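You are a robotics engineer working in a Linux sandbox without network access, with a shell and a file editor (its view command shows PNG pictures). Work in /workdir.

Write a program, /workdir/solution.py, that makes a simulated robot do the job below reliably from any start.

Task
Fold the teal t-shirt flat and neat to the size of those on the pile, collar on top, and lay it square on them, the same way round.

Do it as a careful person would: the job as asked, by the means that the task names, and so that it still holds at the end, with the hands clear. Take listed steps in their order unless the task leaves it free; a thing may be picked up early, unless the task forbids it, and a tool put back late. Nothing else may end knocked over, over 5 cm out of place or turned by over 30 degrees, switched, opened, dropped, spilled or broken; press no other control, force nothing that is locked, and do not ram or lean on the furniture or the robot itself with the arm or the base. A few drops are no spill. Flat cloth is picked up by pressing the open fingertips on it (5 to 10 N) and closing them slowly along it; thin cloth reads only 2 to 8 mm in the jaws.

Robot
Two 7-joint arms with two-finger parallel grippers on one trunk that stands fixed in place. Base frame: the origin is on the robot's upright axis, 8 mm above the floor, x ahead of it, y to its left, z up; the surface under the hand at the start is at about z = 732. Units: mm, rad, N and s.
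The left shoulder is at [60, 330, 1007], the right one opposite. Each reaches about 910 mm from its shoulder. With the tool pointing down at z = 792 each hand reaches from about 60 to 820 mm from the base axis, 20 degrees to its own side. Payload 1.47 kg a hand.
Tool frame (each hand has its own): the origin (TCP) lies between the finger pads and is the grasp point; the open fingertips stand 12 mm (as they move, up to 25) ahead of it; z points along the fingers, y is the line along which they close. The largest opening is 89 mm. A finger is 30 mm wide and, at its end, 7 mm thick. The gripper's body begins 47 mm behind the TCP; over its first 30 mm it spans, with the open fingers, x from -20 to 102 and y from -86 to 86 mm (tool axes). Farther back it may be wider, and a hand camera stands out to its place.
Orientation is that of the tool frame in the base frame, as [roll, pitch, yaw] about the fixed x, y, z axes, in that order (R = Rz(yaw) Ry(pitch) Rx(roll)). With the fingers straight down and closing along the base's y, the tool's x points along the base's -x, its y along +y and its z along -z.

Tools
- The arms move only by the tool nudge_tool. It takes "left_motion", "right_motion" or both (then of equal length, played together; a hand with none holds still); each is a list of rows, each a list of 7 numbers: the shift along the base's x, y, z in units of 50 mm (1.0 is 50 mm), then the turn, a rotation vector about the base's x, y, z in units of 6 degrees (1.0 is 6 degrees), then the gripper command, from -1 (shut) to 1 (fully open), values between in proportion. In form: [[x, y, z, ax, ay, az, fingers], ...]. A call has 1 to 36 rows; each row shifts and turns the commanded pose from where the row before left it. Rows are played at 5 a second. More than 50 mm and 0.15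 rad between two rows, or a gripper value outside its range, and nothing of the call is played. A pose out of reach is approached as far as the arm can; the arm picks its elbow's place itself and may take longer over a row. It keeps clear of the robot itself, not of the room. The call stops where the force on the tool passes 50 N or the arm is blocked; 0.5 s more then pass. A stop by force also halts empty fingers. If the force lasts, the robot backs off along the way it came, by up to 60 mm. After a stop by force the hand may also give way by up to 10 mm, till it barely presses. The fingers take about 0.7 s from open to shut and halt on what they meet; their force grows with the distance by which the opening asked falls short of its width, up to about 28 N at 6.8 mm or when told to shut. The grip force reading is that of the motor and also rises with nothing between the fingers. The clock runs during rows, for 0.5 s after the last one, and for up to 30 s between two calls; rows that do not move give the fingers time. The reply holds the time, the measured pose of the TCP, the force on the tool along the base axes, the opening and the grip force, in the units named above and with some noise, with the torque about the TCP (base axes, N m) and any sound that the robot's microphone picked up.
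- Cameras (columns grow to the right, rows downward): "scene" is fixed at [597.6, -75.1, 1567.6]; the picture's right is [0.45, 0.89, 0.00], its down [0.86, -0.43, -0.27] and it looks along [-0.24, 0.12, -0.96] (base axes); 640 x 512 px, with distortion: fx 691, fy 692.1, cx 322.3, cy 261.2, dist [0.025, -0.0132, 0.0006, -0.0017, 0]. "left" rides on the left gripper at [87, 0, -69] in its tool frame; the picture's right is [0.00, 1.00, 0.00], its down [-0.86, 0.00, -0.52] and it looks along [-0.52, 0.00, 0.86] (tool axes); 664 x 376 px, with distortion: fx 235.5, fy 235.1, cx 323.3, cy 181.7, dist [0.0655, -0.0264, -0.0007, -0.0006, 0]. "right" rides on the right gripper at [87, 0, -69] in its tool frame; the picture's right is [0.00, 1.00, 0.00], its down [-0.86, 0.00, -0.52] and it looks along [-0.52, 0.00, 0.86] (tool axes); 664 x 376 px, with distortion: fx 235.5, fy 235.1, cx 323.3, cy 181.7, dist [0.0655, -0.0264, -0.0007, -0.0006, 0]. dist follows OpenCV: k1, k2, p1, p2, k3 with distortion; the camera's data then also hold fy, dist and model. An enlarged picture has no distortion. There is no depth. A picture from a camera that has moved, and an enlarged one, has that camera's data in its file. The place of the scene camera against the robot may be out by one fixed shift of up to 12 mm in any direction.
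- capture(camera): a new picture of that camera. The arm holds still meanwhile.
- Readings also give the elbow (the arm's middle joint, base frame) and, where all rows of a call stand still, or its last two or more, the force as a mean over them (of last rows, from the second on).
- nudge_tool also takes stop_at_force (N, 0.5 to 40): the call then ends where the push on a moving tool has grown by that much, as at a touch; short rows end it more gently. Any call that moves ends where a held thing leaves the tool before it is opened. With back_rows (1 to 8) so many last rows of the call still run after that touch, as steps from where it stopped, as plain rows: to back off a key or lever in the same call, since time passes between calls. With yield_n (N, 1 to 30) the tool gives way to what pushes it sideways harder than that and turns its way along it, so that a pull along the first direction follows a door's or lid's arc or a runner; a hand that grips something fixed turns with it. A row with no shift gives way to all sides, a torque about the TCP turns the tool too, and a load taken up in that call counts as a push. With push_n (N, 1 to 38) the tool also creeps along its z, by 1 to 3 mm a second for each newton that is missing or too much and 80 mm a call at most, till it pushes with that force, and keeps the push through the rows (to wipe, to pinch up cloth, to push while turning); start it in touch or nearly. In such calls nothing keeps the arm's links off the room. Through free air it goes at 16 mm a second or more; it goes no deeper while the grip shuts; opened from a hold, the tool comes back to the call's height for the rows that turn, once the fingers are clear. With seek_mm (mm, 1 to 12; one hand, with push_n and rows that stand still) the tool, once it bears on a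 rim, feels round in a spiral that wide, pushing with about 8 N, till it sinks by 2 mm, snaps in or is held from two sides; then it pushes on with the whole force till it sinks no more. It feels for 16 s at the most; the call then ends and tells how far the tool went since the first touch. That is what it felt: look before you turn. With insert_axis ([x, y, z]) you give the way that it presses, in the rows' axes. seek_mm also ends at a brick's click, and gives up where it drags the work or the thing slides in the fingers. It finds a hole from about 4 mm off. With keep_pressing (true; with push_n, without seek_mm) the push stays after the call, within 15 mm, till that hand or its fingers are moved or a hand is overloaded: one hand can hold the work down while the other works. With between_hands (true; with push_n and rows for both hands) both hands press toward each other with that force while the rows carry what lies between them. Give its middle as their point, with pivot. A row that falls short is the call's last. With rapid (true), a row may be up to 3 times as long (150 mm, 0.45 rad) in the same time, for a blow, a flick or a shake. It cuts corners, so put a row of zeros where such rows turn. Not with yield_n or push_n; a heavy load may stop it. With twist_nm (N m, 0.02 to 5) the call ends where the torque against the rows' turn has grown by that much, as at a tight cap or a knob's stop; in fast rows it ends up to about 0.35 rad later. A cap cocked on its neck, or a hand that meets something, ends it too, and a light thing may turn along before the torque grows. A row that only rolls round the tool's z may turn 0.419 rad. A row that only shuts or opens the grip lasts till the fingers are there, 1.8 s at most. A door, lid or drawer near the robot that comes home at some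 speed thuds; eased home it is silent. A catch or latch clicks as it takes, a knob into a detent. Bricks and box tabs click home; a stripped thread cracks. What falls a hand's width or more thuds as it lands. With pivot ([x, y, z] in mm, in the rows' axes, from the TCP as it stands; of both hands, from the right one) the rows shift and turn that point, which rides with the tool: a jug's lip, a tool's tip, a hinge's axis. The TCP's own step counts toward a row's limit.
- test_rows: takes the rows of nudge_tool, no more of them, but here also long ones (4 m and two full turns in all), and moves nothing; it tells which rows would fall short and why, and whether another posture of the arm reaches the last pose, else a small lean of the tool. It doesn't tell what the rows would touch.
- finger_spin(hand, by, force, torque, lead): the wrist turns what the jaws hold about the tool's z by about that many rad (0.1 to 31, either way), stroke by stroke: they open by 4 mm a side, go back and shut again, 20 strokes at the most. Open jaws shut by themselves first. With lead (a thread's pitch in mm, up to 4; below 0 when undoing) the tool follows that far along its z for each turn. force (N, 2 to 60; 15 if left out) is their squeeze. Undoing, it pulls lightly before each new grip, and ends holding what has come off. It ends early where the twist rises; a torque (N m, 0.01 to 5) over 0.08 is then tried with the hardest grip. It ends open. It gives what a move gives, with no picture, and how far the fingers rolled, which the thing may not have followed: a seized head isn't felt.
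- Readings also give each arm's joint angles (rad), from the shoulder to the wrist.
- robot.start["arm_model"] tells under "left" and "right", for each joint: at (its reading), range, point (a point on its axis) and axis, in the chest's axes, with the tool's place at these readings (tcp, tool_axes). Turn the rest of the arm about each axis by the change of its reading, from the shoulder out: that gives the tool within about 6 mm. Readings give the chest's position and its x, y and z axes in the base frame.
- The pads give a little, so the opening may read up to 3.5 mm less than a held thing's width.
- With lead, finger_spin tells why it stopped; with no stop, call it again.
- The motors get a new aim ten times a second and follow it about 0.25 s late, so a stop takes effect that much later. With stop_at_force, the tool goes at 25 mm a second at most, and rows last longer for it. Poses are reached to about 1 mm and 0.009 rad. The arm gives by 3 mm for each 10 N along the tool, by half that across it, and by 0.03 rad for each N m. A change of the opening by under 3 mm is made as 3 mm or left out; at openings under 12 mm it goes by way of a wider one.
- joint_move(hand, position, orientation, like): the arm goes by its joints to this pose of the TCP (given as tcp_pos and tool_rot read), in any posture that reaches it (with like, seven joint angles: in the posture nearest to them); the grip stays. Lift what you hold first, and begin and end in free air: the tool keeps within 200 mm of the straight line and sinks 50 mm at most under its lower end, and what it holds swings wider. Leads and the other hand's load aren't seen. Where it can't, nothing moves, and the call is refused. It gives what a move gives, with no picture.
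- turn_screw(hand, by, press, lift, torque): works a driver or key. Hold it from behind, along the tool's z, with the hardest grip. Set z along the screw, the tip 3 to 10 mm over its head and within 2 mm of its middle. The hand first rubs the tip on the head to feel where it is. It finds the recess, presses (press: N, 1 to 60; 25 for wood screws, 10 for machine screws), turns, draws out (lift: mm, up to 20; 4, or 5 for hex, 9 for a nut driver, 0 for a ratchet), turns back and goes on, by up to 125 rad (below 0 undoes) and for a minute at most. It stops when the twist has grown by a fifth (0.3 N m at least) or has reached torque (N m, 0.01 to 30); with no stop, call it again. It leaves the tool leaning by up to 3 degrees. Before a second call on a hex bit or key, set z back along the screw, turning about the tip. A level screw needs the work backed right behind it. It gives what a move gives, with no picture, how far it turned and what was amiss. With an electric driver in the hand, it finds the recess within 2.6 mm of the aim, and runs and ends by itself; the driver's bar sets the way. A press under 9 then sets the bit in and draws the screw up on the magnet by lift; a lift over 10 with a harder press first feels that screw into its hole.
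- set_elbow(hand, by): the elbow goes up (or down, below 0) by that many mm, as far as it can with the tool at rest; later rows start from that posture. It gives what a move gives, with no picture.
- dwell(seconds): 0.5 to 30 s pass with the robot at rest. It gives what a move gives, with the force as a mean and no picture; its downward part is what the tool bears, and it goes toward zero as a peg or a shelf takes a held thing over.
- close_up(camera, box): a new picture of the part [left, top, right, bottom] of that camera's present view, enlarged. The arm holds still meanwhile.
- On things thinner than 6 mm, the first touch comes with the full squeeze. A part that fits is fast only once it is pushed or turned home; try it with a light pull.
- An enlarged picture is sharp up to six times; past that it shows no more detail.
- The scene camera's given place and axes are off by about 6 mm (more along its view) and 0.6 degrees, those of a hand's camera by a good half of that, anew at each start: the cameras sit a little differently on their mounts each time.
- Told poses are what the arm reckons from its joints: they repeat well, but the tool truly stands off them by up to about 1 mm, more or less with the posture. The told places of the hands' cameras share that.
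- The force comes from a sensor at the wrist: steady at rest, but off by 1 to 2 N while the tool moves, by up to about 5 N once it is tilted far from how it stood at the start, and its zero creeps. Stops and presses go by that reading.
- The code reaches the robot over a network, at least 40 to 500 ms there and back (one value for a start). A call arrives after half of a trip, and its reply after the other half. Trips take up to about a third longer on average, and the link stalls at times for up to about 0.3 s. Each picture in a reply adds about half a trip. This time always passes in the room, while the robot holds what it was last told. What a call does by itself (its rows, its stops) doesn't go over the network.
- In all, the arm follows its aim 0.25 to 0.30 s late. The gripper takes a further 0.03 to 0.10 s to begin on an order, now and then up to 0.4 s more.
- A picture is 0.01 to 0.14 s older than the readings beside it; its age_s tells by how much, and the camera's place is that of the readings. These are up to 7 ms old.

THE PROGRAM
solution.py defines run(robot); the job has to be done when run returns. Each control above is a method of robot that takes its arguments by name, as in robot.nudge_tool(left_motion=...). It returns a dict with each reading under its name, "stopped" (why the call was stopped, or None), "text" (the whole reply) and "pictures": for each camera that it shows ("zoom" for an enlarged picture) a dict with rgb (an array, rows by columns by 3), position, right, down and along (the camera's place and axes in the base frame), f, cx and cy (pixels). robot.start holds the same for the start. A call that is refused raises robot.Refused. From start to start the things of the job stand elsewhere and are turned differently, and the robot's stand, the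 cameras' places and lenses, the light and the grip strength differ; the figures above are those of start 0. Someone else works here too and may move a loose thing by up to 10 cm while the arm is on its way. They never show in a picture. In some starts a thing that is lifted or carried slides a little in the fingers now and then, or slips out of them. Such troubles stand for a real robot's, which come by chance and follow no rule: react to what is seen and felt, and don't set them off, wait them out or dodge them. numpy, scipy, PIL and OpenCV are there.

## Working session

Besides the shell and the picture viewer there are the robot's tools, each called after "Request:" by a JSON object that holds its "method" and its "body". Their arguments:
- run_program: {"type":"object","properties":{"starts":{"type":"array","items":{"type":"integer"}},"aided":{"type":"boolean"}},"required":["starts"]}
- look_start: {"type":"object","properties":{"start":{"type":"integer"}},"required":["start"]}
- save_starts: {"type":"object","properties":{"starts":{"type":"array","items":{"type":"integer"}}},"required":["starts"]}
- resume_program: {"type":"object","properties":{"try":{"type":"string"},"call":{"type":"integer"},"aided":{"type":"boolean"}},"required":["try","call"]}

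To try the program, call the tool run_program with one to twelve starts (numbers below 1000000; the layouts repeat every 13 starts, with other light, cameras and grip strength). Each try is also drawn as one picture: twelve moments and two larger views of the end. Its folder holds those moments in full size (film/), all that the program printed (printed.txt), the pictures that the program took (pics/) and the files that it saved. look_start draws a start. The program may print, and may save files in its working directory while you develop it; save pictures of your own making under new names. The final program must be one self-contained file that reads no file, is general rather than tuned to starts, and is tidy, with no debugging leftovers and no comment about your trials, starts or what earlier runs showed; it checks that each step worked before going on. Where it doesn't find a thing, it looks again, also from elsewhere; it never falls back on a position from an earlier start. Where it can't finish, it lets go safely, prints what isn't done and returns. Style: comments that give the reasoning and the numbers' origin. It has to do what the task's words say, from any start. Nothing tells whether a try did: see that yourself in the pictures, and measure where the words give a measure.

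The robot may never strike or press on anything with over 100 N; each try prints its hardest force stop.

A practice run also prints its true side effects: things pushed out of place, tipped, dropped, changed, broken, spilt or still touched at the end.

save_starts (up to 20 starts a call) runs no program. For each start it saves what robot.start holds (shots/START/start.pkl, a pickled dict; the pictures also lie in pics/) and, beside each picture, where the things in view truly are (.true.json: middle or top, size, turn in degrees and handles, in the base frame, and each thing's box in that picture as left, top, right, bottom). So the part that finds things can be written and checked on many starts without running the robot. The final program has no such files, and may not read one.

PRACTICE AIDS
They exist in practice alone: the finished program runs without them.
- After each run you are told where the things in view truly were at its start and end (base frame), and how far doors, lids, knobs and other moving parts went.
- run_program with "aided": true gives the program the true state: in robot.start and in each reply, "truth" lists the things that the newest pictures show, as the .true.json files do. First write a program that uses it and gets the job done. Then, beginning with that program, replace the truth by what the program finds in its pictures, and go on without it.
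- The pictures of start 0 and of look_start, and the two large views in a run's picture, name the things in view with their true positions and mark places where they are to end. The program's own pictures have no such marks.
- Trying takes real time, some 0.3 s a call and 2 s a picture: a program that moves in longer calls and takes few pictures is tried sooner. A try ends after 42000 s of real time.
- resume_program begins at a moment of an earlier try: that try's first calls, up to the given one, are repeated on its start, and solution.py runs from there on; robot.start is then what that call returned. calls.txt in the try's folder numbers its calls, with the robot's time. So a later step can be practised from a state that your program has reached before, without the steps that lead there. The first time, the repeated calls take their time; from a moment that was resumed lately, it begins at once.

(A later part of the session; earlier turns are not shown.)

```bash
cd /workdir && cat src/20_arms.py src/30_shirt.py
```

```text
# ----------------------------------------------------------------------- arms

WIDE = 89.0                             # the jaws' largest opening
TIP = np.array([0.0, 0.0, 24.5])        # the shut fingertips, in tool axes
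FINGER_HALF = 15.0                      # half a finger's width
LENS = np.array([87.0, 0.0, -69.0])     # the hand camera, in tool axes
# Balls that enclose the fingers, the gripper, the wrist and the camera: x, y, z from the tips, and radius.
HAND_SHAPE = np.array([(0, 12, -15, 20), (0, -12, -15, 20), (0, 25, -48, 26), (0, -25, -48, 26),
                       (0, 40, -88, 34), (0, -40, -88, 34), (0, 22, -130, 44), (0, -22, -130, 44),
                       (0, 0, -180, 46), (0, 0, -230, 50), (0, 0, -280, 56),
                       (94, 0, -110, 34), (58, 0, -155, 22)], float)
HAND_GAP = 8.0                          # the least room left between the two hands
WRIST_TURN = 2.3                        # of the wrist's 3.05 rad either way; the arm's posture uses up the rest
STRAIGHT = np.eye(3)                    # no turn
CARRY, BRISK = 45.0, 90.0               # mm a row: with cloth in the jaws, and with empty hands


def shortening(opening):
    """How far the fingertips draw back as they open: they swing on 55 mm links, straight at 18 mm."""
    return 54.4 - np.sqrt(55.0 ** 2 - (opening / 2 - 9) ** 2)


class Pose:
    """Where a hand's fingertips are, how the tool is turned and how far the jaws are open."""

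    def __init__(self, point, rot, opening):
        self.point, self.rot, self.opening = np.asarray(point, float), rot, opening

    @property
    def tcp(self):
        return self.point - self.rot @ TIP

    def moved(self, shift=0.0, opening=None):
        return Pose(self.point + shift, self.rot, self.opening if opening is None else opening)

    def lowest(self):
        """Height of the lowest corner of the fingertips and of the gripper's body."""
        tips = [(x, y * (self.opening / 2 + 7), -shortening(self.opening))
                for x in (-FINGER_HALF, FINGER_HALF) for y in (-1, 1)]
        body = [(x, y, -47 - TIP[2]) for x in (-20, 102) for y in (-86, 86)]
        return self.point[2] + np.min(np.array(tips + body) @ self.rot[2])

    def resting(self, z):
        """The pose, raised or lowered till its lowest corner is at z."""
        return self.moved((z - self.lowest()) * UP)

    def gap(self, other):
        """Clear distance between two hands; the robot's own check leaves out grippers and cameras."""
        mine, theirs = (pose.point + HAND_SHAPE[:, :3] @ pose.rot.T for pose in (self, other))
        return np.min(norm(mine[:, None] - theirs) - HAND_SHAPE[:, 3:] - HAND_SHAPE[:, 3])

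    def towards(self, other, share):
        return Pose(self.point + (other.point - self.point) * share,
                    turn(turn_between(self.rot, other.rot), share) @ self.rot,
                    self.opening + (other.opening - self.opening) * share)


class Arms:
    """Moves the hands along paths. A path is a list of legs: ({hand: Pose}, mm a row)."""

    def __init__(self, robot):
        self.robot = robot
        self.state = robot.start
        self.aim = {hand: self.measured(hand) for hand in HANDS}
        for hand in HANDS: #D
            if self.aim[hand].opening < 15 and self.state[hand + '_finger_force'] > 5: self.aim[hand].opening = 0 #D
        note(robot.start); _DBG['calls'] = 0 #D
        self.floor = 870.0  # the least height for a wrist's middle; set when the table has been felt
        self.shoulder = {}
        for hand in HANDS:
            model = robot.start["arm_model"][hand]
            joints = np.array(model["point"])
            self.shoulder[hand] = joints[0] + self.state["chest position"]
        # Both arms are built alike. 20 mm are kept back from the stretched arm's span.
        self.span = norm(joints[3] - joints[0]) + norm(joints[4] - joints[3]) - 20
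        hand_axis, from_wrist = np.array(model["tool_axes"][2]), np.array(model["tcp"]) - joints[4]
        self.hand_length = from_wrist @ hand_axis + TIP[2]
        self.hand_offset = norm(np.cross(from_wrist, hand_axis))

    def measured(self, hand):
        rot = Rotation.from_euler("xyz", self.state[hand + "_tool_rot"]).as_matrix()
        return Pose(self.state[hand + "_tcp_pos"] + rot @ TIP, rot, self.state[hand + "_gripper_width"])

    def force(self, hand):
        return np.array(self.state[hand + "_contact_force"])

    def holds(self, hand):
        """Empty jaws shut to nothing; the thinnest pinch of cloth keeps them about 2 mm apart."""
        return self.aim[hand].opening == 0 and self.state[hand + "_gripper_width"] > 0.7

    def easy_posture(self, hand, pose):
        """Joint angles near those that reach a pose with the elbow up, which leaves every joint most room."""
        sign = self.robot.start["arm_model"][hand]["axis"][0][2]
        return [float(sign * bearing(pose.point - self.shoulder[hand])), 0, 0, 1.8, 0, 1.2, 0]

    def cramped(self, hand):
        """Whether the elbow has swung so far aside that one more errand could take a joint to its end."""
        off = np.subtract(self.state[hand + "_joint angles"], self.easy_posture(hand, self.aim[hand]))
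        return np.abs(off[[0, 2]]).max() > 1.0

    # What the arms can reach

    def outward(self, hand, point):
        return unit(point[:2] - self.shoulder[hand][:2])

    def stretch(self, hand, pose):
        """Distance from shoulder to wrist, which sits off the tool's axis on the shoulder's side."""
        rel = pose.point - self.hand_length * pose.rot[:, 2] - self.shoulder[hand]
        along = rel @ pose.rot[:, 2]
        return np.hypot(along, norm(rel - along * pose.rot[:, 2]) - self.hand_offset)

    def wrist_height(self, pose):
        return pose.point[2] - self.hand_length * pose.rot[2, 2] - self.hand_offset * norm(pose.rot[:2, 2])

    def reaches(self, hand, pose):
        return self.stretch(hand, pose) <= self.span

    def lean_needed(self, hand, places, z):
        """The outward lean, in degrees, that lets the fingertips reach these places; 999 if none does."""
        leans = np.radians(np.arange(0, 91, 5))
        rise = z - self.shoulder[hand][2] + self.hand_length * np.cos(leans) - self.hand_offset * np.sin(leans)
        reach = self.hand_length * np.sin(leans) + self.hand_offset * np.cos(leans)
        reach = np.where(np.abs(rise) < self.span, reach + np.sqrt(np.abs(self.span ** 2 - rise ** 2)), 0)
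        last = np.argmax(reach) + 1
        distance = norm(np.asarray(places)[..., :2] - self.shoulder[hand][:2])
        lean = np.interp(distance, reach[:last], np.degrees(leans[:last]), right=999)
        return np.where(distance < 250, 999, lean)  # nearer than this the hand meets its own arm's foot

    def eased(self, hand, pose):
        """The pose, with the tool leant outward as far as it must be to get there."""
        step = swing(self.outward(hand, pose.point), np.radians(3))
        while not self.reaches(hand, pose):
            leant = Pose(pose.point, step @ pose.rot, pose.opening)
            if self.wrist_height(leant) < self.floor or self.stretch(hand, leant) > self.stretch(hand, pose):
                break
            pose = leant
        return pose

    def viewpoint(self, hand, eye, target):
        """The pose that sees target from eye, or from as near to eye as the arm gets."""
        eye = np.array(eye, float)
        for _ in range(40):
            outward = self.outward(hand, eye)
            sight = unit(target - eye)
            # With 24 degrees of lean the spot under the camera lies in the picture's finger-free part.
            rot = swing(unit(sight[:2]), np.arccos(-sight[2])) @ tool(bearing(outward), np.radians(24))
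            pose = Pose(eye + rot @ (TIP - LENS), rot, WIDE)
            if self.reaches(hand, pose):
                break
            eye -= np.append(15 * outward, 3)
        return pose

    # Moving

    @staticmethod
    def row(a, b):
        return [*((b.tcp - a.tcp) / 50).tolist(), *(np.degrees(turn_between(a.rot, b.rot)) / 6).tolist(),
                float(np.clip(2 * b.opening / WIDE - 1, -1, 1))]

    def rows(self, path, whole=False):
        """The path as rows for each hand (with whole, one row a leg), each row's leg, and the last poses."""
        now = {hand: self.aim[hand] for poses, _ in path for hand in poses}
        rows, legs = {hand: [] for hand in now}, []
        for leg, (poses, pace) in enumerate(path):
            count = 1
            for hand, pose in poses.items():
                angle = norm(turn_between(now[hand].rot, pose.rot))
                way = norm(pose.point - now[hand].point) + TIP[2] * angle
                jaws = abs(pose.opening - now[hand].opening)
                # A plain row may turn 0.15 rad, a rapid one more; the jaws make about 30 mm in a row.
                count = max(count, way / pace, angle / (0.24 if pace > CARRY else 0.14), jaws / 30)
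            count = 1 if whole else int(np.ceil(count - 1e-6))
            for hand, start in now.items():
                steps = [start.towards(poses.get(hand, start), k / count) for k in range(count + 1)]
                rows[hand] += [self.row(a, b) for a, b in zip(steps, steps[1:])]
            legs += [leg] * count
            now.update(poses)
        return rows, legs, now

    def hands_clear(self, path):
        now = dict(self.aim)
        for poses, _ in path:
            for share in (0.33, 0.66, 1):
                left, right = (now[hand].towards(poses.get(hand, now[hand]), share) for hand in HANDS)
                if left.gap(right) < HAND_GAP:
                    return False
            now.update(poses)
        return True

    def can(self, path):
        """Whether the robot finds the whole path in reach and clear of itself."""
        rows = self.rows(path[:36], whole=True)[0]
        try:
            text = self.robot.test_rows(**{hand + "_motion": rows[hand] for hand in rows})["text"]
        except self.robot.Refused as refusal:
            text = str(refusal)
        note({}); 'every row' in text or log('test', text) #D
        return "every row is in reach" in text

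    def go(self, path, **options):
        """Plays a path; returns why it was stopped, or None. A hand that falls short goes on with its next leg."""
        rows, legs, ends = self.rows(path)
        if max(pace for _, pace in path) > CARRY:
            options["rapid"] = True
        for first in range(0, len(legs), 36):
            self.state = self.robot.nudge_tool(
                **{hand + "_motion": rows[hand][first:first + 36] for hand in rows}, **options)
            note(self.state) #D
            stopped = self.state["stopped"]
            cut = re.search(r"(?:stopped in|(left|right) hand out of reach.*?) rows? (\d+)", self.state["text"])
            if cut or stopped:
                break
        last = min(first + int(cut[2]) if cut else first + 36, len(legs)) - 1
        for hand, end in ends.items():
            # Rows count from the commanded pose. Where a call was cut off, that is where the hand stands.
            there = self.measured(hand)
            short = norm(there.point - end.point) > 8 or norm(turn_between(there.rot, end.rot)) > 0.06
            log(' ', hand[0], len(rows[hand]), there.point, 'w', there.opening, 'F', self.force(hand), 'q', np.array(self.state[hand + '_joint angles']).round(1), *(('SHORT', there.point - end.point, norm(turn_between(there.rot, end.rot))) if short else ())) #D
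            self.aim[hand] = there.moved(opening=(rows[hand][last][6] + 1) * WIDE / 2) if short or cut or stopped else end
        extra = [l for l in self.state['text'].split('\n') if not l.startswith(('left_', 'right_', 'chest', 'time', 'left joints', 'right joints', 'truth'))] #D
        if extra: log('   !', ' / '.join(extra)[:400]) #D
        if cut and not stopped:
            (poses, pace), *rest = path[legs[last]:]
            if len(poses) == 2:
                rest.insert(0, ({OTHER[cut[1]]: poses[OTHER[cut[1]]]}, pace))
            return self.go(rest, **options) if rest else None
        return stopped

    def swing_to(self, hand, pose):
        """Goes to a pose by the joints, into the easy posture."""
        self.state = self.robot.joint_move(
            hand=hand, position=pose.tcp.tolist(), like=self.easy_posture(hand, pose),
            orientation=Rotation.from_matrix(pose.rot).as_euler("xyz").tolist())
        note(self.state); log('  jm', hand, np.array(self.state[hand + '_joint angles']).round(1)) #D
        self.aim[hand] = self.measured(hand).moved(opening=self.aim[hand].opening)

    # Seeing

    def picture(self, hand, box=None):
        """A picture of a hand camera, whole or enlarged; "clear" marks what its fingers do not hide."""
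        reply = self.robot.capture(camera=hand) if box is None else self.robot.close_up(camera=hand, box=box)
        note(reply) #D
        picture = balanced(reply["pictures"][hand if box is None else "zoom"])
        return dict(picture, clear=self.clear_of_fingers(hand, picture))

    def clear_of_fingers(self, hand, picture):
        pose = self.measured(hand)
        clear = np.ones(picture["rgb"].shape[:2], np.uint8)
        for side in (-1, 1):
            # A finger and its links, a few mm too large: (half width, thickness, distance from the tip).
            shape = [(x * half, side * (pose.opening / 2 + y), z - shortening(pose.opening))
                     for half, thick, z in ((19, 12, 3), (20, 20, -35), (22, 40, -60))
                     for x in (-1, 1) for y in (-5, thick)]
            pixels = project(dict(picture, dist=np.zeros(5)), pose.point + np.array(shape) @ pose.rot.T)
            cv2.fillConvexPoly(clear, cv2.convexHull(np.rint(pixels).astype(np.int32)), 0)
        return clear > 0


# ------------------------------------------------------------------ the shirt

# A flat t-shirt's outline, in mm: across from its middle line, and along from the hem to the collar.
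HEM, ARMPIT, CUFF_LOW, CUFF_TOP, SHOULDER, NECK = np.array(
    [(155, 0), (156, 250), (195, 245), (240, 322), (145, 384), (47, 427)], float)
HALF_OUTLINE = np.array([HEM, ARMPIT, CUFF_LOW, CUFF_TOP, SHOULDER, NECK, (20, 414)])
MIRROR = np.array([-1.0, 1.0])
OUTLINE = np.vstack([HALF_OUTLINE, (HALF_OUTLINE * MIRROR)[::-1]])


def traced(polygon, step):
    """Evenly spaced points round a closed polygon."""
    ring = np.vstack([polygon, polygon[:1]])
    way = np.append(0, np.cumsum(norm(np.diff(ring, axis=0))))
    marks = np.arange(0, way[-1], step)
    return np.stack([np.interp(marks, way, ring[:, k]) for k in (0, 1)], -1)


TRACE = traced(OUTLINE, 8)
BODY_TRACE = TRACE[(TRACE[:, 1] >= SHOULDER[1]) | (TRACE[:, 1] < 220)]  # the sleeves lie too variously to count

# A folded shirt like those on the pile, about its middle. The hem lies level with the shoulders' corners.
WIDTH, LENGTH = 188.0, 229.0
CORNER = np.array([WIDTH / 2, np.interp(WIDTH / 2, (NECK[0], SHOULDER[0]), (NECK[1], SHOULDER[1]))])
HALF_FOLDED = np.array([(WIDTH / 2, NECK[1] - LENGTH), CORNER, *HALF_OUTLINE[-2:]]) - (0, NECK[1] - LENGTH / 2)
FOLDED = np.vstack([HALF_FOLDED, (HALF_FOLDED * MIRROR)[::-1]])


class Frame:
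    """A garment's own axes on the table: across, and along towards its collar."""

    def __init__(self, origin, angle):
        self.origin, self.angle = np.asarray(origin, float), angle
        self.along = direction(angle)
        self.across = -leftward(self.along)

    def way(self, own):
        return np.asarray(own) @ np.array([self.across, self.along])

    def place(self, own):
        return self.origin + self.way(own)

    def own(self, place):
        return (np.asarray(place) - self.origin) @ np.array([self.across, self.along]).T


def fit_outline(edge, model, frames):
    """Slides the model's points onto an edge from several first guesses: the best frame and its mean miss."""
    tree = cKDTree(edge)

    def slid(frame, limits):
        for limit in limits:
            miss, index = tree.query(frame.place(model))
            weight = 1 / (1 + (miss / limit) ** 2) ** 2
            own, seen = (np.average(points, 0, weight) for points in (model, edge[index]))
            m = ((model - own) * weight[:, None]).T @ (edge[index] - seen)
            angle = np.arctan2(m[0, 1] - m[1, 0], m[0, 0] + m[1, 1]) + np.pi / 2
            frame = Frame(seen - Frame((0, 0), angle).way(own), angle)
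        return frame, np.minimum(tree.query(frame.place(model))[0], 30).mean()

    best, _ = min((slid(frame, (60, 60, 40, 40, 25, 25, 15, 15)) for frame in frames), key=lambda result: result[1])
    return slid(best, np.linspace(30, 10, 40))


def fit_folded(edge):
    """The frame of a folded shirt with this outline, and the mean miss."""
    centre, _, angle = cv2.minAreaRect(edge.astype(np.float32))
    return fit_outline(edge, traced(FOLDED, 5), [Frame(centre, np.radians(angle + 90 * k)) for k in range(4)])


def coloured(rgb):
    """Pixels of a strong colour other than teal."""
    hsv = cv2.cvtColor(cv2.GaussianBlur(rgb, (3, 3), 0.7), cv2.COLOR_RGB2HSV)
    return (hsv[..., 1] > 105) & (hsv[..., 2] > 70) & (tealness(rgb) < TEAL / 2)


def cloth_score(rgb):
    """Like tealness, but the chest print counts as cloth too. Also marks the print."""
    score = tealness(rgb)
    teal = opened(score > TEAL, 1)
    within = np.zeros(score.shape, np.uint8)
    if teal.any():
        cv2.fillConvexPoly(within, cv2.convexHull(np.argwhere(teal & largest(grown(teal, 3)))[:, ::-1]), 1)
    red, green, blue = cv2.split(cv2.GaussianBlur(rgb, (3, 3), 0.7).astype(np.float32))
    # Yellow, and its blend with teal, lacks blue; the orange of the pile also lacks green.
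    yellow = np.where((within > 0) & (green > 0.76 * red), (green - blue) / (green + 8), 0)
    return np.maximum(score, yellow), (yellow > 0.4) & (red > 0.9 * green)


class Sight:
    """The shirt as seen from above: what one picture shows as cloth and no other as bare."""

    def __init__(self, pictures, centre, z, half=450):
        self.top = top = Top(centre, half, 2.0)
        score = np.full((top.size, top.size), np.inf, np.float32)
        printed = np.zeros(score.shape, bool)
        for picture in pictures:
            layers = np.dstack([*cloth_score(picture["rgb"]), picture["clear"]])
            cloth, colour, clear = cv2.split(top.lay(picture, z, layers.astype(np.float32))[0])
            score = np.where(clear > 0.99, np.minimum(score, cloth), score)
            printed |= colour > 0.5
        self.unseen = np.isinf(score)
        self.mask = ndimage.binary_fill_holes(largest(opened((score > TEAL) & ~self.unseen, 1)))
        self.area = top.area(self.mask)
        if self.area < 3000:
            raise Setback("the shirt is not in view")
        self.print_area = top.area(printed & ~grown(~self.mask, 3))
        self.edge = top.outline(self.mask)
        self.centre = top.point(middle_pixel(self.mask))
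        self.whole = (grown(self.mask, 2) & self.unseen).sum() < 15
        self.rgb = np.zeros((top.size, top.size, 3), np.uint8) #D
        for p in pictures: #D
            rgb, clear = top.lay(p, z, p['rgb'], p['clear'].astype(np.float32)); self.rgb[clear > 0.99] = rgb[clear > 0.99] #D

    def inward(self, place, radius=35):
        """From a place on the edge towards the cloth round it."""
        cloth = self.top.xy[self.mask]
        return unit(cloth[norm(cloth - place) < radius].mean(0) - place)

    def edge_along(self, place, way):
        """Where a line from a place on the cloth leaves it."""
        line = place + np.arange(0, 300)[:, None] * unit(way)
        return line[np.argmin(self.top.read(self.mask, line))]

    def reach(self, frame, way, low, high):
        """How far the outline reaches along one of the frame's axes, between two marks on the other."""
        own = frame.own(self.edge)
        other = own @ np.abs(way[::-1])
        return np.max(own[(other >= low) & (other <= high)] @ way, initial=-np.inf)

    def tips(self):
        """The corners of the outline, sharpest first, each with the share of cloth in a disc round it."""
        kernel = disc(30 / self.top.pitch).astype(np.float32)
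        share = self.top.read(cv2.filter2D(self.mask.astype(np.float32), -1, kernel / kernel.sum()), self.edge)
        found = []
        for k in np.argsort(share):
            if share[k] < 0.44 and all(norm(self.edge[k] - place) > 45 for place, _ in found):
                found.append((self.edge[k], share[k]))
        return found

    def neck(self):
        """The neck's frame, if the outline shows it: a shallow notch between two tips, on a line of symmetry."""
        hull = np.sort(cv2.convexHull(self.edge.astype(np.float32), returnPoints=False)[:, 0])
        best, neck = 0.835, None  # about the hollow of a shoulder, up to 83 % of a flat shirt mirrors onto itself
        for i, j in zip(hull, np.roll(hull, -1)):
            a, b = self.edge[[i, j]]
            half = norm(b - a) / 2
            if not 0.7 < half / NECK[0] < 1.3 or norm((a + b) / 2 - self.centre) < 178:
                continue
            chord = Frame((a + b) / 2, bearing(leftward(a - b)))
            notch = chord.own(np.roll(self.edge, -i, 0)[:(j - i) % len(self.edge)])
            depth = -notch[np.abs(notch[:, 0]) < 15, 1].mean()
            # 40 mm from the tips, flat shoulders have fallen away by 18 mm.
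            falls = [-self.reach(chord, (0, 1), u - 5, u + 5) for u in (half + 40, -half - 40)]
            axis = Frame(chord.origin, bearing(chord.origin - self.centre))
            symmetry = self.top.read(self.mask, axis.place(axis.own(self.top.xy[self.mask]) * MIRROR)).mean()
            if 4 < depth < 28 and 2 < min(falls) and max(falls) < 45 and symmetry > best:
                best, neck = symmetry, axis
        return neck

    def beside(self, neck, distance):
        """The places on the outline at this distance either side of the neck."""
        edge = np.roll(self.edge, -np.argmin(norm(self.edge - neck.origin)), 0)
        return edge[norm(edge - neck.origin) > distance][[0, -1]]
```

```bash
cd /workdir && cat src/40_bench.py
```

```text
# ------------------------------------------------------------------ the bench

class Grip:
    """A pinch: the pose with the jaws open, the pose with them shut, and the held spot in tool axes."""

    def __init__(self, hand, start, shut, closing, spot, strain):
        self.hand, self.start, self.shut, self.closing, self.strain = hand, start, shut, closing, strain
        self.place, self.z = spot[:2], spot[2]
        self.spot = (spot - shut.point) @ shut.rot

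    def pose(self, spot, turned):
        """The pose that brings the held spot there, with the tool turned from how it took hold."""
        rot = turned @ self.shut.rot
        return Pose(spot - rot @ self.spot, rot, 0)


class Bench:
    """The table, the pile on it, and the plain things the hands do there."""

    def __init__(self, robot):
        self.robot = robot
        self.arms = Arms(robot)
        self.hands = HANDS      # those that reach the table
        self.z = 750.0          # the usual height of a table, till it is seen and felt
        self.pile_height = 42.0  # likewise for a pile of two shirts
        self.where = None       # the shirt's last known place
        self.pile = None        # the frame of the pile's top shirt
        self.plan = None        # the grid for these two maps of distances:
        self.on_table = self.off_pile = None

    def at(self, place, height):
        return np.array([place[0], place[1], self.z + height])

    def go(self, path, **options):
        stopped = self.arms.go(path, **options)
        if stopped:
            raise Setback(stopped)

    # Finding things

    def survey(self):
        """Finds the shirt, the table's height and edges, and the pile."""
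        arms = self.arms
        first = {camera: balanced(picture) for camera, picture in self.robot.start["pictures"].items()}
        pictures = [dict(first[hand], clear=arms.clear_of_fingers(hand, first[hand])) for hand in HANDS]
        self.search(first.values())
        self.hands = tuple(hand for hand in HANDS if norm(self.where - arms.shoulder[hand][:2]) < 1000)
        if not self.hands:
            raise GiveUp("the shirt is out of reach")
        self.settle(self.viewpoints(self.where))
        near = [arms.picture(hand) for hand in self.hands]
        if len(near) == 1:
            near.append(self.look_beside(250 if self.hands == ("left",) else -250))
        # Two sight lines to the heap give a first height, close enough to start feeling for the table.
        heap = meeting_point([p["position"] for p in near], [rays(p, middle_pixel(shirt_pixels(p)))[0] for p in near])
        log('heap', heap) #D
        self.where, self.z = heap[:2], heap[2]
        self.map_table(pictures + near)
        self.spot_pile(near)
        self.feel_table(Sight(near, self.where, self.z))
        for aside in (0, -300, 300):
            if aside:
                near.append(self.look_beside(aside))
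            self.map_table(pictures + near)
            if self.spot_pile(near) and self.measure_pile():
                break
        else:
            raise GiveUp("there is no pile of folded shirts in view")
        self.pile_height = self.feel(self.nearer(self.pile.origin), self.pile.origin, self.pile_height) + 2 - self.z
        show('table', self.plan, self.plan.lay(near[-1], self.z, near[-1]['rgb'])[0], [self.table_edge, self.pile.place(FOLDED)]) #D

    def nearer(self, place):
        return min(self.hands, key=lambda hand: norm(place - self.arms.shoulder[hand][:2]))

    def look_down(self, place, height=520):
        """One picture from straight above a place."""
        hand = self.nearer(place)
        self.arms.go([(self.viewpoints(place, hand, height), BRISK)])
        return self.arms.picture(hand)

    def look_beside(self, left):
        return self.look_down(self.where + left * leftward(unit(self.where)))

    def search(self, pictures=()):
        """Finds the shirt roughly: in these pictures, or else by looking all round the robot."""
        around = (self.look_down(620 * direction(angle)) for angle in np.radians((0, -45, -90, -20, 20, 45, 90)))
        for picture in itertools.chain(sorted(pictures, key=lambda p: -shirt_pixels(p).sum()), around):
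            pixels = shirt_pixels(picture)
            if pixels.sum() > 1500:  # half of the heap, from 0.7 m
                self.where = on_plane(picture, middle_pixel(pixels), self.z)[0]
                return
        raise GiveUp("there is no teal shirt in view")

    def settle(self, poses):
        """Takes the arms to these poses in their easiest posture. One may have to wait for the other."""
        waiting = list(poses)
        for hand in 2 * waiting:
            if hand in waiting:
                try:
                    self.arms.swing_to(hand, poses[hand])
                    waiting.remove(hand)
                except self.robot.Refused:
                    continue
        if waiting:
            self.arms.go([(poses, BRISK)])

    def map_table(self, pictures):
        self.plan = plan = Top(self.where, 900, 5.0)
        seen = np.zeros((plan.size, plan.size), bool)
        for picture in pictures:
            shirt = shirt_pixels(picture)
            if shirt.sum() > 1500:
                patch = grown(table_pixels(picture["rgb"], shirt, picture["clear"]), 3)  # blur ate the rim
                seen |= plan.lay(picture, self.z, patch.astype(np.float32))[0] > 0.5
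        if not seen.any():
            raise GiveUp("the shirt does not lie on a table")
        self.table_edge = cv2.convexHull(plan.outline(seen).astype(np.float32))[:, 0]
        self.on_table = plan.depth(plan.fill(self.table_edge))
        self.off_pile = np.full(seen.shape, 999.0)

    def pile_colour(self, top, picture):
        """Where a picture shows the pile's top shirt. Its outline is that of its rounded edges, 10 mm down."""
        _, printed = cloth_score(picture["rgb"])
        colour = coloured(picture["rgb"]) & ~grown(printed, 3) & picture["clear"]
        return ((top.lay(picture, self.z + self.pile_height - 10, colour.astype(np.float32))[0] > 0.5)
                & (self.plan.read(self.on_table, top.xy) > -30))

    def spot_pile(self, pictures):
        """Finds the pile roughly: the largest patch on the table that has a strong colour but is not the shirt."""
        pile = largest(opened(np.any([self.pile_colour(self.plan, picture) for picture in pictures], 0), 4))
        if pile.any():
            self.pile = Frame(self.plan.point(middle_pixel(pile)), 0)
            self.off_pile = -self.plan.depth(pile)
        return pile.any()

    def measure_pile(self):
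        """Measures the pile from straight above, where its height does not shift its outline."""
        place = self.pile.origin
        for height in (380, 520, 380, 450):
            top = Top(place, 320, 2.0)
            mask = self.pile_colour(top, self.look_down(place, height))
            mask &= grown(largest(opened(mask, 12)), 12)
            if not mask.any():
                continue
            pile, miss = fit_folded(top.outline(grown(mask, 2)))  # shade hides its outer 4 mm
            place = pile.origin
            log('pile', pile.origin, np.degrees(wrap(pile.angle)), miss, np.ptp(pile.own(top.outline(mask)), axis=0), _DBG.get('pile')) #D
            if miss < 5:
                self.pile, self.off_pile = pile, -self.plan.depth(self.plan.fill(pile.place(FOLDED)))
                return True
        return False

    def pile_moved(self, picture, margin):
        """Whether a picture shows the pile beyond its known outline, or bare table within it."""
        top = Top(self.pile.origin, 260, 4.0)
        colour = opened(self.pile_colour(top, picture), 3)
        shown = picture["clear"] & ~grown(cloth_score(picture["rgb"])[0] > TEAL, 6) & (picture["rgb"].min(2) > 90)
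        bare = ~colour & (top.lay(picture, self.z + self.pile_height - 10, shown.astype(np.float32))[0] > 0.99)
        off = self.plan.read(self.off_pile, top.xy)
        beyond = ndimage.binary_propagation(colour & (off < 0), mask=colour) & (off > margin)
        log('pile moved?', top.area(beyond), top.area(bare & (off < -margin))) #D
        return top.area(beyond | bare & (off < -margin)) > 1000  # a strip of 5 mm along one side

    def feel(self, hand, place, height):
        """Touches what the pictures put at about this height; returns its true z."""
        above = self.arms.eased(hand, Pose(self.at(place, height + 40), tool(bearing(self.arms.outward(hand, place))), 18))
        high = self.arms.eased(hand, above.moved(100 * UP))
        self.go([({hand: high}, BRISK), ({hand: above}, 30)])
        if not self.arms.go([({hand: above.moved(-100 * UP)}, 3)], stop_at_force=4):
            raise GiveUp("the table is not where the pictures put it")
        z = self.arms.measured(hand).lowest()
        log('felt', self.z + height, z) #D
        self.go([({hand: high}, CARRY)])
        return z

    def feel_table(self, sight):
        """Finds the table's height by touching a bare place."""
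        places = self.plan.xy[::4, ::4].reshape(-1, 2)
        room = np.minimum(self.room(places), cKDTree(sight.top.xy[sight.mask][::7]).query(places)[0])
        hand = self.hands[0]
        cost = (norm(places - self.arms.aim[hand].point[:2]) + 50 * self.arms.lean_needed(hand, places, self.z)
                + 20 * np.maximum(130 - room, 0))
        self.z = self.feel(hand, places[np.argmin(cost)], 0)
        self.arms.floor = self.z + 110  # a wrist's radius, and room for the pile under it

    def room(self, places):
        """Distance from the table's edge or the pile, whichever is nearer."""
        return np.minimum(self.plan.read(self.on_table, places), self.plan.read(self.off_pile, places) - 20)

    def ground(self, place):
        return self.pile_height if self.plan.read(self.off_pile, place) < 0 else 0

    def aside(self, busy, places):
        """The pose, by hand, that keeps an idle hand out of the way while the busy ones work at these places."""
        poses = {}
        for hand in set(self.hands) - set(busy):
            side = 1 if hand == "left" else -1
            point = self.at((420, side * max(np.max(side * np.asarray(places)[:, 1]) + 350, 330)), 400)
            poses[hand] = self.arms.eased(hand, Pose(point, tool(bearing(self.arms.outward(hand, point)), 0.3), WIDE))
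        return poses

    def viewpoints(self, place, only=None, height=520):
        """Poses that look at a place: from both sides, or with only one hand from straight above."""
        hands = [only] if only else self.hands
        views = self.aside(hands, [place])
        for hand in hands:
            eye = place + (len(hands) - 1) * np.array([-40, 200 if hand == "left" else -200])
            views[hand] = self.arms.viewpoint(hand, self.at(eye, height), self.at(place, 0))
        return views

    def look(self, height=4):
        """Looks at the shirt, whose edges lie about this high over its support, till all of it is in view."""
        sight = None
        for _ in range(3):
            # On the pile it is seen just as the pile was measured, so that the camera's errors cancel.
            ground = self.ground(self.where)
            only = self.nearer(self.pile.origin) if ground else None
            views = self.viewpoints(self.where, only)
            if any(norm(self.arms.aim[hand].point - pose.point) > 50 for hand, pose in views.items()):
                self.arms.go([(views, BRISK)])
            self.settle({hand: pose for hand, pose in views.items() if self.arms.cramped(hand)})
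            pictures = {hand: self.arms.picture(hand) for hand in ([only] if only else self.hands)}
            try:
                sight = Sight(pictures.values(), self.where, self.z + ground + height)
            except Setback:
                self.search()
                continue
            self.where = sight.centre
            if sight.whole and self.ground(self.where) == ground:
                break
        if sight is None:
            raise GiveUp("the shirt is not on the table")
        record(self, sight, list(pictures.values())[0], only or self.hands[0], ground + height) #D
        if not ground and self.pile_moved(pictures[self.nearer(self.pile.origin)], 30):
            self.measure_pile()
        return sight

    def relief(self, sight):
        """Places on the folded shirt and its thickness there. One camera takes both pictures, so its errors cancel."""
        arms, hand, ground = self.arms, self.nearer(sight.centre), self.ground(sight.centre)
        views = self.viewpoints(sight.centre, hand, ground + 400)
        top, pictures = Top(sight.centre, 150, 1.0), []
        for aside in (-60, 60):
            arms.go([({**views, hand: views[hand].moved(aside * views[hand].rot[:, 1])}, BRISK)])
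            whole = arms.picture(hand)
            pixels = project(whole, [self.at(place, ground + height) for place in sight.edge for height in (0, 50)])
            box = np.clip([pixels.min(0), pixels.max(0)], 0, np.array(whole["rgb"].shape[1::-1]) - 1)
            pictures.append(arms.picture(hand, box.astype(int).ravel().tolist()))
        _DBG['n'] += 1; dump(f"r{_DBG['n']:02d}_{_DBG['name']}", dict(pics=pictures, place=sight.centre, z=self.z + ground, truth=_DBG['truth'], half=140)) #D
        cloth = sight.top.read(sight.top.depth(sight.mask), top.xy) > 12
        return top.xy[cloth], heights(top, pictures, self.z + ground)[cloth]

    # Taking hold and letting go

    def hands_for(self, a, b):
        """Which hand takes which of two places so that the arms do not cross."""
        return min((HANDS, HANDS[::-1]), key=lambda hands: sum(
            norm(place - self.arms.shoulder[hand][:2]) for hand, place in zip(hands, (a, b))))

    def abreast(self, left, right):
        """1 if hands at these places stand side by side, 0 if one is behind the other, below 0 if crossed."""
        ahead = sum(direction(bearing((left + right) / 2 - self.arms.shoulder[hand][:2])) for hand in HANDS)
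        return np.sin(bearing(left - right) - bearing(ahead))

    def strain(self, hand, places):
        """The lean, in degrees, that a hand needs at these places, with extra for what makes a pinch unsure."""
        lean = self.arms.lean_needed(hand, places, self.z)
        nearness = 300 - norm(places - self.arms.shoulder[hand][:2])
        return lean + np.clip(6 * (lean - 34), 0, 300) + np.maximum(nearness, 0) / 2

    def effort(self, *places):
        """The strain of getting a hand to each of one or two places, with the arms uncrossed."""
        efforts = []
        for hands in itertools.permutations(self.hands, len(places)):
            at = dict(zip(hands, places))
            crossed = len(at) == 2 and self.abreast(at["left"], at["right"]) < -0.6
            efforts.append(999 * crossed + sum(self.strain(hand, place) for hand, place in at.items()))
        return np.min(efforts, 0, initial=1999)

    def grips(self, place, across, opening, slack, sweep=True, rake=0.0, hands=None):
        """The ways to pinch at place, shutting along `across` or up to slack (rad) off it.

        With sweep, one finger stays at the place and the other comes to it, moving along `across`;
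        rake lifts the first of them, for thick cloth. Far places need a lean. The tool leans only
        about its closing line, so that both fingertips still meet the table."""
        found = []
        for hand in hands or self.hands:
            if self.plan.read(self.on_table, place) < 5 or self.arms.lean_needed(hand, place, self.z) > 90:
                continue
            outward, spot = bearing(self.arms.outward(hand, place)), self.at(place, self.ground(place))
            own = []
            for flip, off in itertools.product((0, np.pi), np.linspace(-slack, slack, 7)):
                heading = wrap(bearing(leftward(across)) + flip + off - outward)
                if abs(heading) > WRIST_TURN:
                    continue
                closing = direction(bearing(across) + off)
                for lean in np.radians(np.arange(-18, 49, 6)):
                    rot = swing(closing, rake) @ tool(outward + heading, lean)
                    # A leaning finger touches with its rear corner, so that is what goes to the place.
                    ahead = 0.7 * FINGER_HALF * np.clip(lean / 0.35, -1, 1) * direction(outward + heading)
                    shut = Pose(self.at(place + ahead, 0), rot, 0).resting(spot[2])
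                    travel = sweep * opening / 2 * rot[:, 1] * np.sign(rot[:2, 1] @ closing)
                    start = shut.moved(-travel, opening).resting(spot[2])
                    if self.arms.reaches(hand, start) and (spot[2] > self.z or self.clear_of_pile(start)):
                        own.append(Grip(hand, start, shut, closing, spot, abs(lean) + abs(off) + abs(heading) / 20))
            found += sorted(own, key=lambda grip: grip.strain)[:24]
        return found

    def clear_of_pile(self, pose):
        fingers = np.array([(x, y * (pose.opening / 2 + thick), z) for x in (-FINGER_HALF, FINGER_HALF)
                            for y in (-1, 1) for thick, z in ((7, 0), (20, -self.pile_height))])
        # The shirts under the top one stick out by up to 14 mm.
        return self.plan.read(self.off_pile, pose.point[:2] + fingers @ pose.rot[:2].T).min() > 16

    def edge_grips(self, edge, inward, bite, slack=0.8, **options):
        """The ways to take an edge: one finger holds the cloth down, the other turns the edge up against it."""
        return self.grips(edge + bite * inward, inward, bite + 10, slack, **options)

    def held(self, grip, place, height, turned=STRAIGHT):
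        """The pose that holds the pinched spot there, leant as reach demands, with the camera off the table."""
        pose = grip.pose(self.at(place, height), turned)
        dip = np.arcsin(-pose.rot[2, 0]) - 0.4
        if dip > 0:
            pose.rot = swing(unit(pose.rot[:2, 0]), dip) @ pose.rot
        pose = grip.pose(self.at(place, height), self.arms.eased(grip.hand, pose).rot @ grip.shut.rot.T)
        ground = self.ground(place)
        return pose.resting(max(pose.lowest(), self.z + max(min(height, ground + 12), ground)))

    def twisted(self, grip, place, angle):
        """The tool's turn about the upright by this angle, or as far as the wrist follows at that place."""
        heading = wrap(bearing(grip.shut.rot[:, 0]) - bearing(self.arms.outward(grip.hand, place)))
        return turn(UP, np.clip(heading + angle, -WRIST_TURN, WRIST_TURN) - heading)

    def choose(self, spots, route, tests=8, steady=0.7):
        """The easiest grips on one or two spots that can follow a route, with the poses along it.

        route(spot's number, grip) gives the (place, height, turn of the tool) to pass."""
        arms = self.arms

        def able(number, grips):
            for grip in grips:
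                steps = route(number, grip)
                poses = [self.held(grip, *step) for step in steps]
                if all(arms.stretch(grip.hand, pose) < arms.span + 8 for pose in poses):
                    eased = max(norm(turn_between(step[2] @ grip.shut.rot, pose.rot)) for step, pose in zip(steps, poses))
                    yield grip.strain + steady * eased + (arms.stretch(grip.hand, grip.shut) / 900) ** 2, grip, poses

        choices = []
        for choice in itertools.product(*itertools.starmap(able, enumerate(spots))):
            costs, grips, poses = zip(*choice)
            gap = np.inf
            if len(grips) == 2:
                gap = 0 if grips[0].hand == grips[1].hand else min(a.gap(b) for a, b in zip(*poses))
            if gap > HAND_GAP:
                steps = [{grip.hand: pose for grip, pose in zip(grips, step)} for step in zip(*poses)]
                choices.append((sum(costs) + 3 / gap, {grip.hand: grip for grip in grips}, steps))
        refused = []
        for cost, grips, steps in sorted(choices, key=lambda choice: choice[0]):
            # When the same hands have failed at the same spots again and again, the others get their turn.
            if refused.count(list(grips)) >= tests:
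                continue
            path = self.approach(grips, steps) + [({hand: grip.start for hand, grip in grips.items()}, CARRY)]
            path += [(step, CARRY) for step in steps]
            if arms.hands_clear(path + self.rise(steps[-1])):
                if arms.can(path):
                    log('grips', cost, [(h, int(np.degrees(bearing(g.shut.rot[:, 0]))), int(np.degrees(np.arcsin(np.clip(g.shut.rot[2, 0], -1, 1)))), int(np.degrees(np.arccos(np.clip(-steps[-1][h].rot[2, 2], -1, 1))))) for h, g in grips.items()]) #D
                    return grips, steps
                refused.append(list(grips))
        log('no way', [len(s) for s in spots], len(choices), len(refused)) #D
        raise OutOfReach("the hands cannot get to the cloth there")

    def drawn_back(self, hand, pose, height):
        """A pose above this one and nearer to the hand's own shoulder, where it is not under the other arm."""
        return self.arms.eased(hand, pose.moved(np.append(-0.5 * height * self.arms.outward(hand, pose.point), height)))

    def approach(self, grips, steps):
        """The path that brings the open jaws to just above the cloth, and an idle hand out of the way."""
        high = {hand: self.drawn_back(hand, grip.start, 85) for hand, grip in grips.items()}
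        high.update(self.aside(grips, [self.where] + [pose.point[:2] for step in steps for pose in step.values()]))
        return [(high, BRISK), ({hand: grip.start.moved(24 * UP) for hand, grip in grips.items()}, 40)]

    def pinch(self, grips, steps, heap=False, layers=0.0, deeper=0.0, least=0.7):
        """Presses the open fingertips on the cloth and shuts them along it, rising by `layers` at the end."""
        arms = self.arms
        path = self.approach(grips, steps)
        # Flat cloth is pressed with about 7 N when the fingertips are sent to the level of the table top.
        level = {hand: (-0.5 if layers else -1.2 - min(2 * norm(grip.shut.rot[:2, 2]), 0.8)) - deeper
                 for hand, grip in grips.items()}

        def pressed(hands):
            return {hand: grips[hand].start.moved(level[hand] * UP) for hand in hands}

        if heap:  # its thickness is unknown and has to be felt
            self.go(path)
            path, feeling = [], list(grips)
            while feeling and (stopped := arms.go([(pressed(feeling), 5)], stop_at_force=5)):
                for hand in list(feeling):
                    height = arms.aim[hand].lowest() - grips[hand].z
                    if f"{OTHER[hand]} hand" not in stopped or height < 3:
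                        level[hand] = max(height - 2.5, -1.5)
                        feeling.remove(hand)
        path.append((pressed(grips), 8.2))
        for share in (0.25, 0.5, 0.75, 1, 1):
            rise = layers * max(2 * share - 1, 0)
            path.append(({hand: grip.start.towards(grip.shut, share).resting(grip.z + level[hand] + rise)
                          for hand, grip in grips.items()}, 20))
        self.go(path)
        if min(arms.measured(hand).opening for hand in grips) < least:
            self.go(self.release({hand: arms.aim[hand].moved(5 * UP) for hand in grips},
                                 [-grip.closing for grip in grips.values()], 20 + 3 * layers))
            raise Setback("the jaws caught too little cloth")

    def check_hold(self, hands):
        for hand in hands:
            if not self.arms.holds(hand):
                raise Setback(f"the {hand} hand has no cloth")

    def release(self, poses, outwards, stroke, opening=26):
        """The legs that undo a pinch: the outer finger draws off, the inner one strokes the edge flat.

        The jaws then come level and open wider, so that no cloth goes up with them."""
        ajar, off, clear = {}, {}, {}
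        for (hand, pose), outward in zip(poses.items(), outwards):
            closing = pose.rot[:, 1] * np.sign(pose.rot[:2, 1] @ outward)
            level = swing(unit(closing[:2]), -np.arcsin(closing[2])) @ pose.rot
            for leg, way, rot, jaws, rise in ((ajar, 0, pose.rot, opening, 0), (off, stroke, pose.rot, 44, 0),
                                              (clear, stroke + 12, level, 60, 14)):
                for share in np.linspace(1, 0, 11):  # beside the pile the stroke is cut short
                    point = pose.point + share * (jaws / 2 * closing + np.append(way * outward, 0))
                    leg[hand] = self.arms.eased(hand, Pose(point, rot, jaws)).resting(pose.lowest() + rise)
                    if pose.lowest() > self.z + self.pile_height or self.clear_of_pile(leg[hand]):
                        break
        return [(ajar, 12), (off, 14), (clear, 22)] + self.rise(clear)

    def rise(self, poses):
        above = {hand: self.arms.eased(hand, pose.moved(45 * UP)) for hand, pose in poses.items()}
        back = {hand: self.drawn_back(hand, pose, 60) for hand, pose in above.items()}
        return [(above, 26), (back, BRISK), (self.viewpoints(self.where), BRISK)]

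    def free_place(self, near, radius, cost):
        """The place with this much room round it that is nearest, counting cost(places) as distance."""
        places = self.plan.xy[::2, ::2].reshape(-1, 2)
        return places[np.argmin(norm(places - near) + 10 * np.maximum(radius - self.room(places), 0) + cost(places))]

    def slide(self, sight, goal, twist):
        """Lays one hand's open fingertips on the folded shirt, slides it to the goal and turns it there."""
        arms = self.arms
        options = []
        for hand, by in itertools.product(self.hands, (twist, twist - np.sign(twist) * 2 * np.pi)):
            first = bearing(arms.outward(hand, goal)) - by / 2
            places = np.linspace(sight.centre, goal, 3)[[0, 1, 2, 2, 2, 2, 2]]
            poses = [Pose(self.at(place, 0), tool(first + by * share), WIDE)
                     for place, share in zip(places, (0, 0, 0, 0.25, 0.5, 0.75, 1))]
            options.append((abs(by) + max(arms.stretch(hand, pose) for pose in poses) / 100, hand, poses))
        for _, hand, poses in sorted(options, key=lambda option: option[0]):
            path = [({hand: poses[0].resting(self.z + 140), **self.aside([hand], [sight.centre, goal])}, BRISK),
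                    ({hand: poses[0].resting(self.z + 30)}, 35)]
            if arms.can(path + [({hand: pose.resting(self.z + 8)}, 20) for pose in poses]):
                break
        else:
            raise OutOfReach("no hand can turn the shirt where it lies")
        self.go(path)
        # The pads grip cloth far better than the table does, so a light touch takes all of it along.
        arms.go([({hand: poses[0].resting(self.z + 1)}, 4)], stop_at_force=3.5)
        level = arms.aim[hand].lowest()
        self.where = goal
        log('spin', hand, sight.centre, goal, level - self.z) #D
        self.go([({hand: pose.resting(level)}, 20) for pose in poses[1:]] + self.rise({hand: poses[-1].resting(level)}))
        _DBG['name'] = 'spun' #D

    def press(self, place, along):
        """Presses the nearly shut fingertips on a place, side by side along a line, and takes them up again."""
        arms, hand, z = self.arms, self.nearer(place), self.z + self.ground(place)
        outward = bearing(arms.outward(hand, place))
        heading = outward + wrap(2 * (bearing(leftward(along)) - outward)) / 2
        high, low = (arms.eased(hand, Pose(np.append(place, z + height), tool(heading), 20)) for height in (70, 0))
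        self.go([({hand: high}, BRISK), ({hand: low.resting(z + 32)}, 20)])
        arms.go([({hand: low.resting(z + 4)}, 4)], stop_at_force=5)
        log('pressed', self.pile.own(place), arms.aim[hand].lowest() - z) #D
        self.go([({hand: high}, 30)])

    def let_go(self):
        """Sets down what is held, on free table in easy reach, opens the hands and takes them up."""
        arms = self.arms
        now = {hand: arms.aim[hand] for hand in self.hands}
        holding = [hand for hand in now if arms.holds(hand) and now[hand].point[2] > self.z + 130]
        if holding:
            middle = np.mean([now[hand].point[:2] for hand in holding], 0)
            goal = self.free_place(middle, 240, lambda places: 10 * sum(
                arms.lean_needed(hand, places + offset, self.z) for hand in now for offset in (0, now[hand].point[:2] - middle)))
            over = {hand: arms.eased(hand, pose.moved(np.append(goal - middle, 0))) for hand, pose in now.items()}
            arms.go([(over, CARRY), ({hand: arms.eased(hand, over[hand].resting(self.z + 70)) for hand in holding}, 35)])
            self.where = goal
        ajar = {hand: arms.aim[hand].moved(3 * UP, max(arms.aim[hand].opening, 35)) for hand in now}
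        above = {hand: self.drawn_back(hand, pose, max(self.z + 180 - pose.point[2], 0)) for hand, pose in ajar.items()}
        arms.go([(ajar, 25), (above, 35)])
        views = self.viewpoints(self.where)
        arms.go([(views, BRISK)])
        self.settle(views)
```

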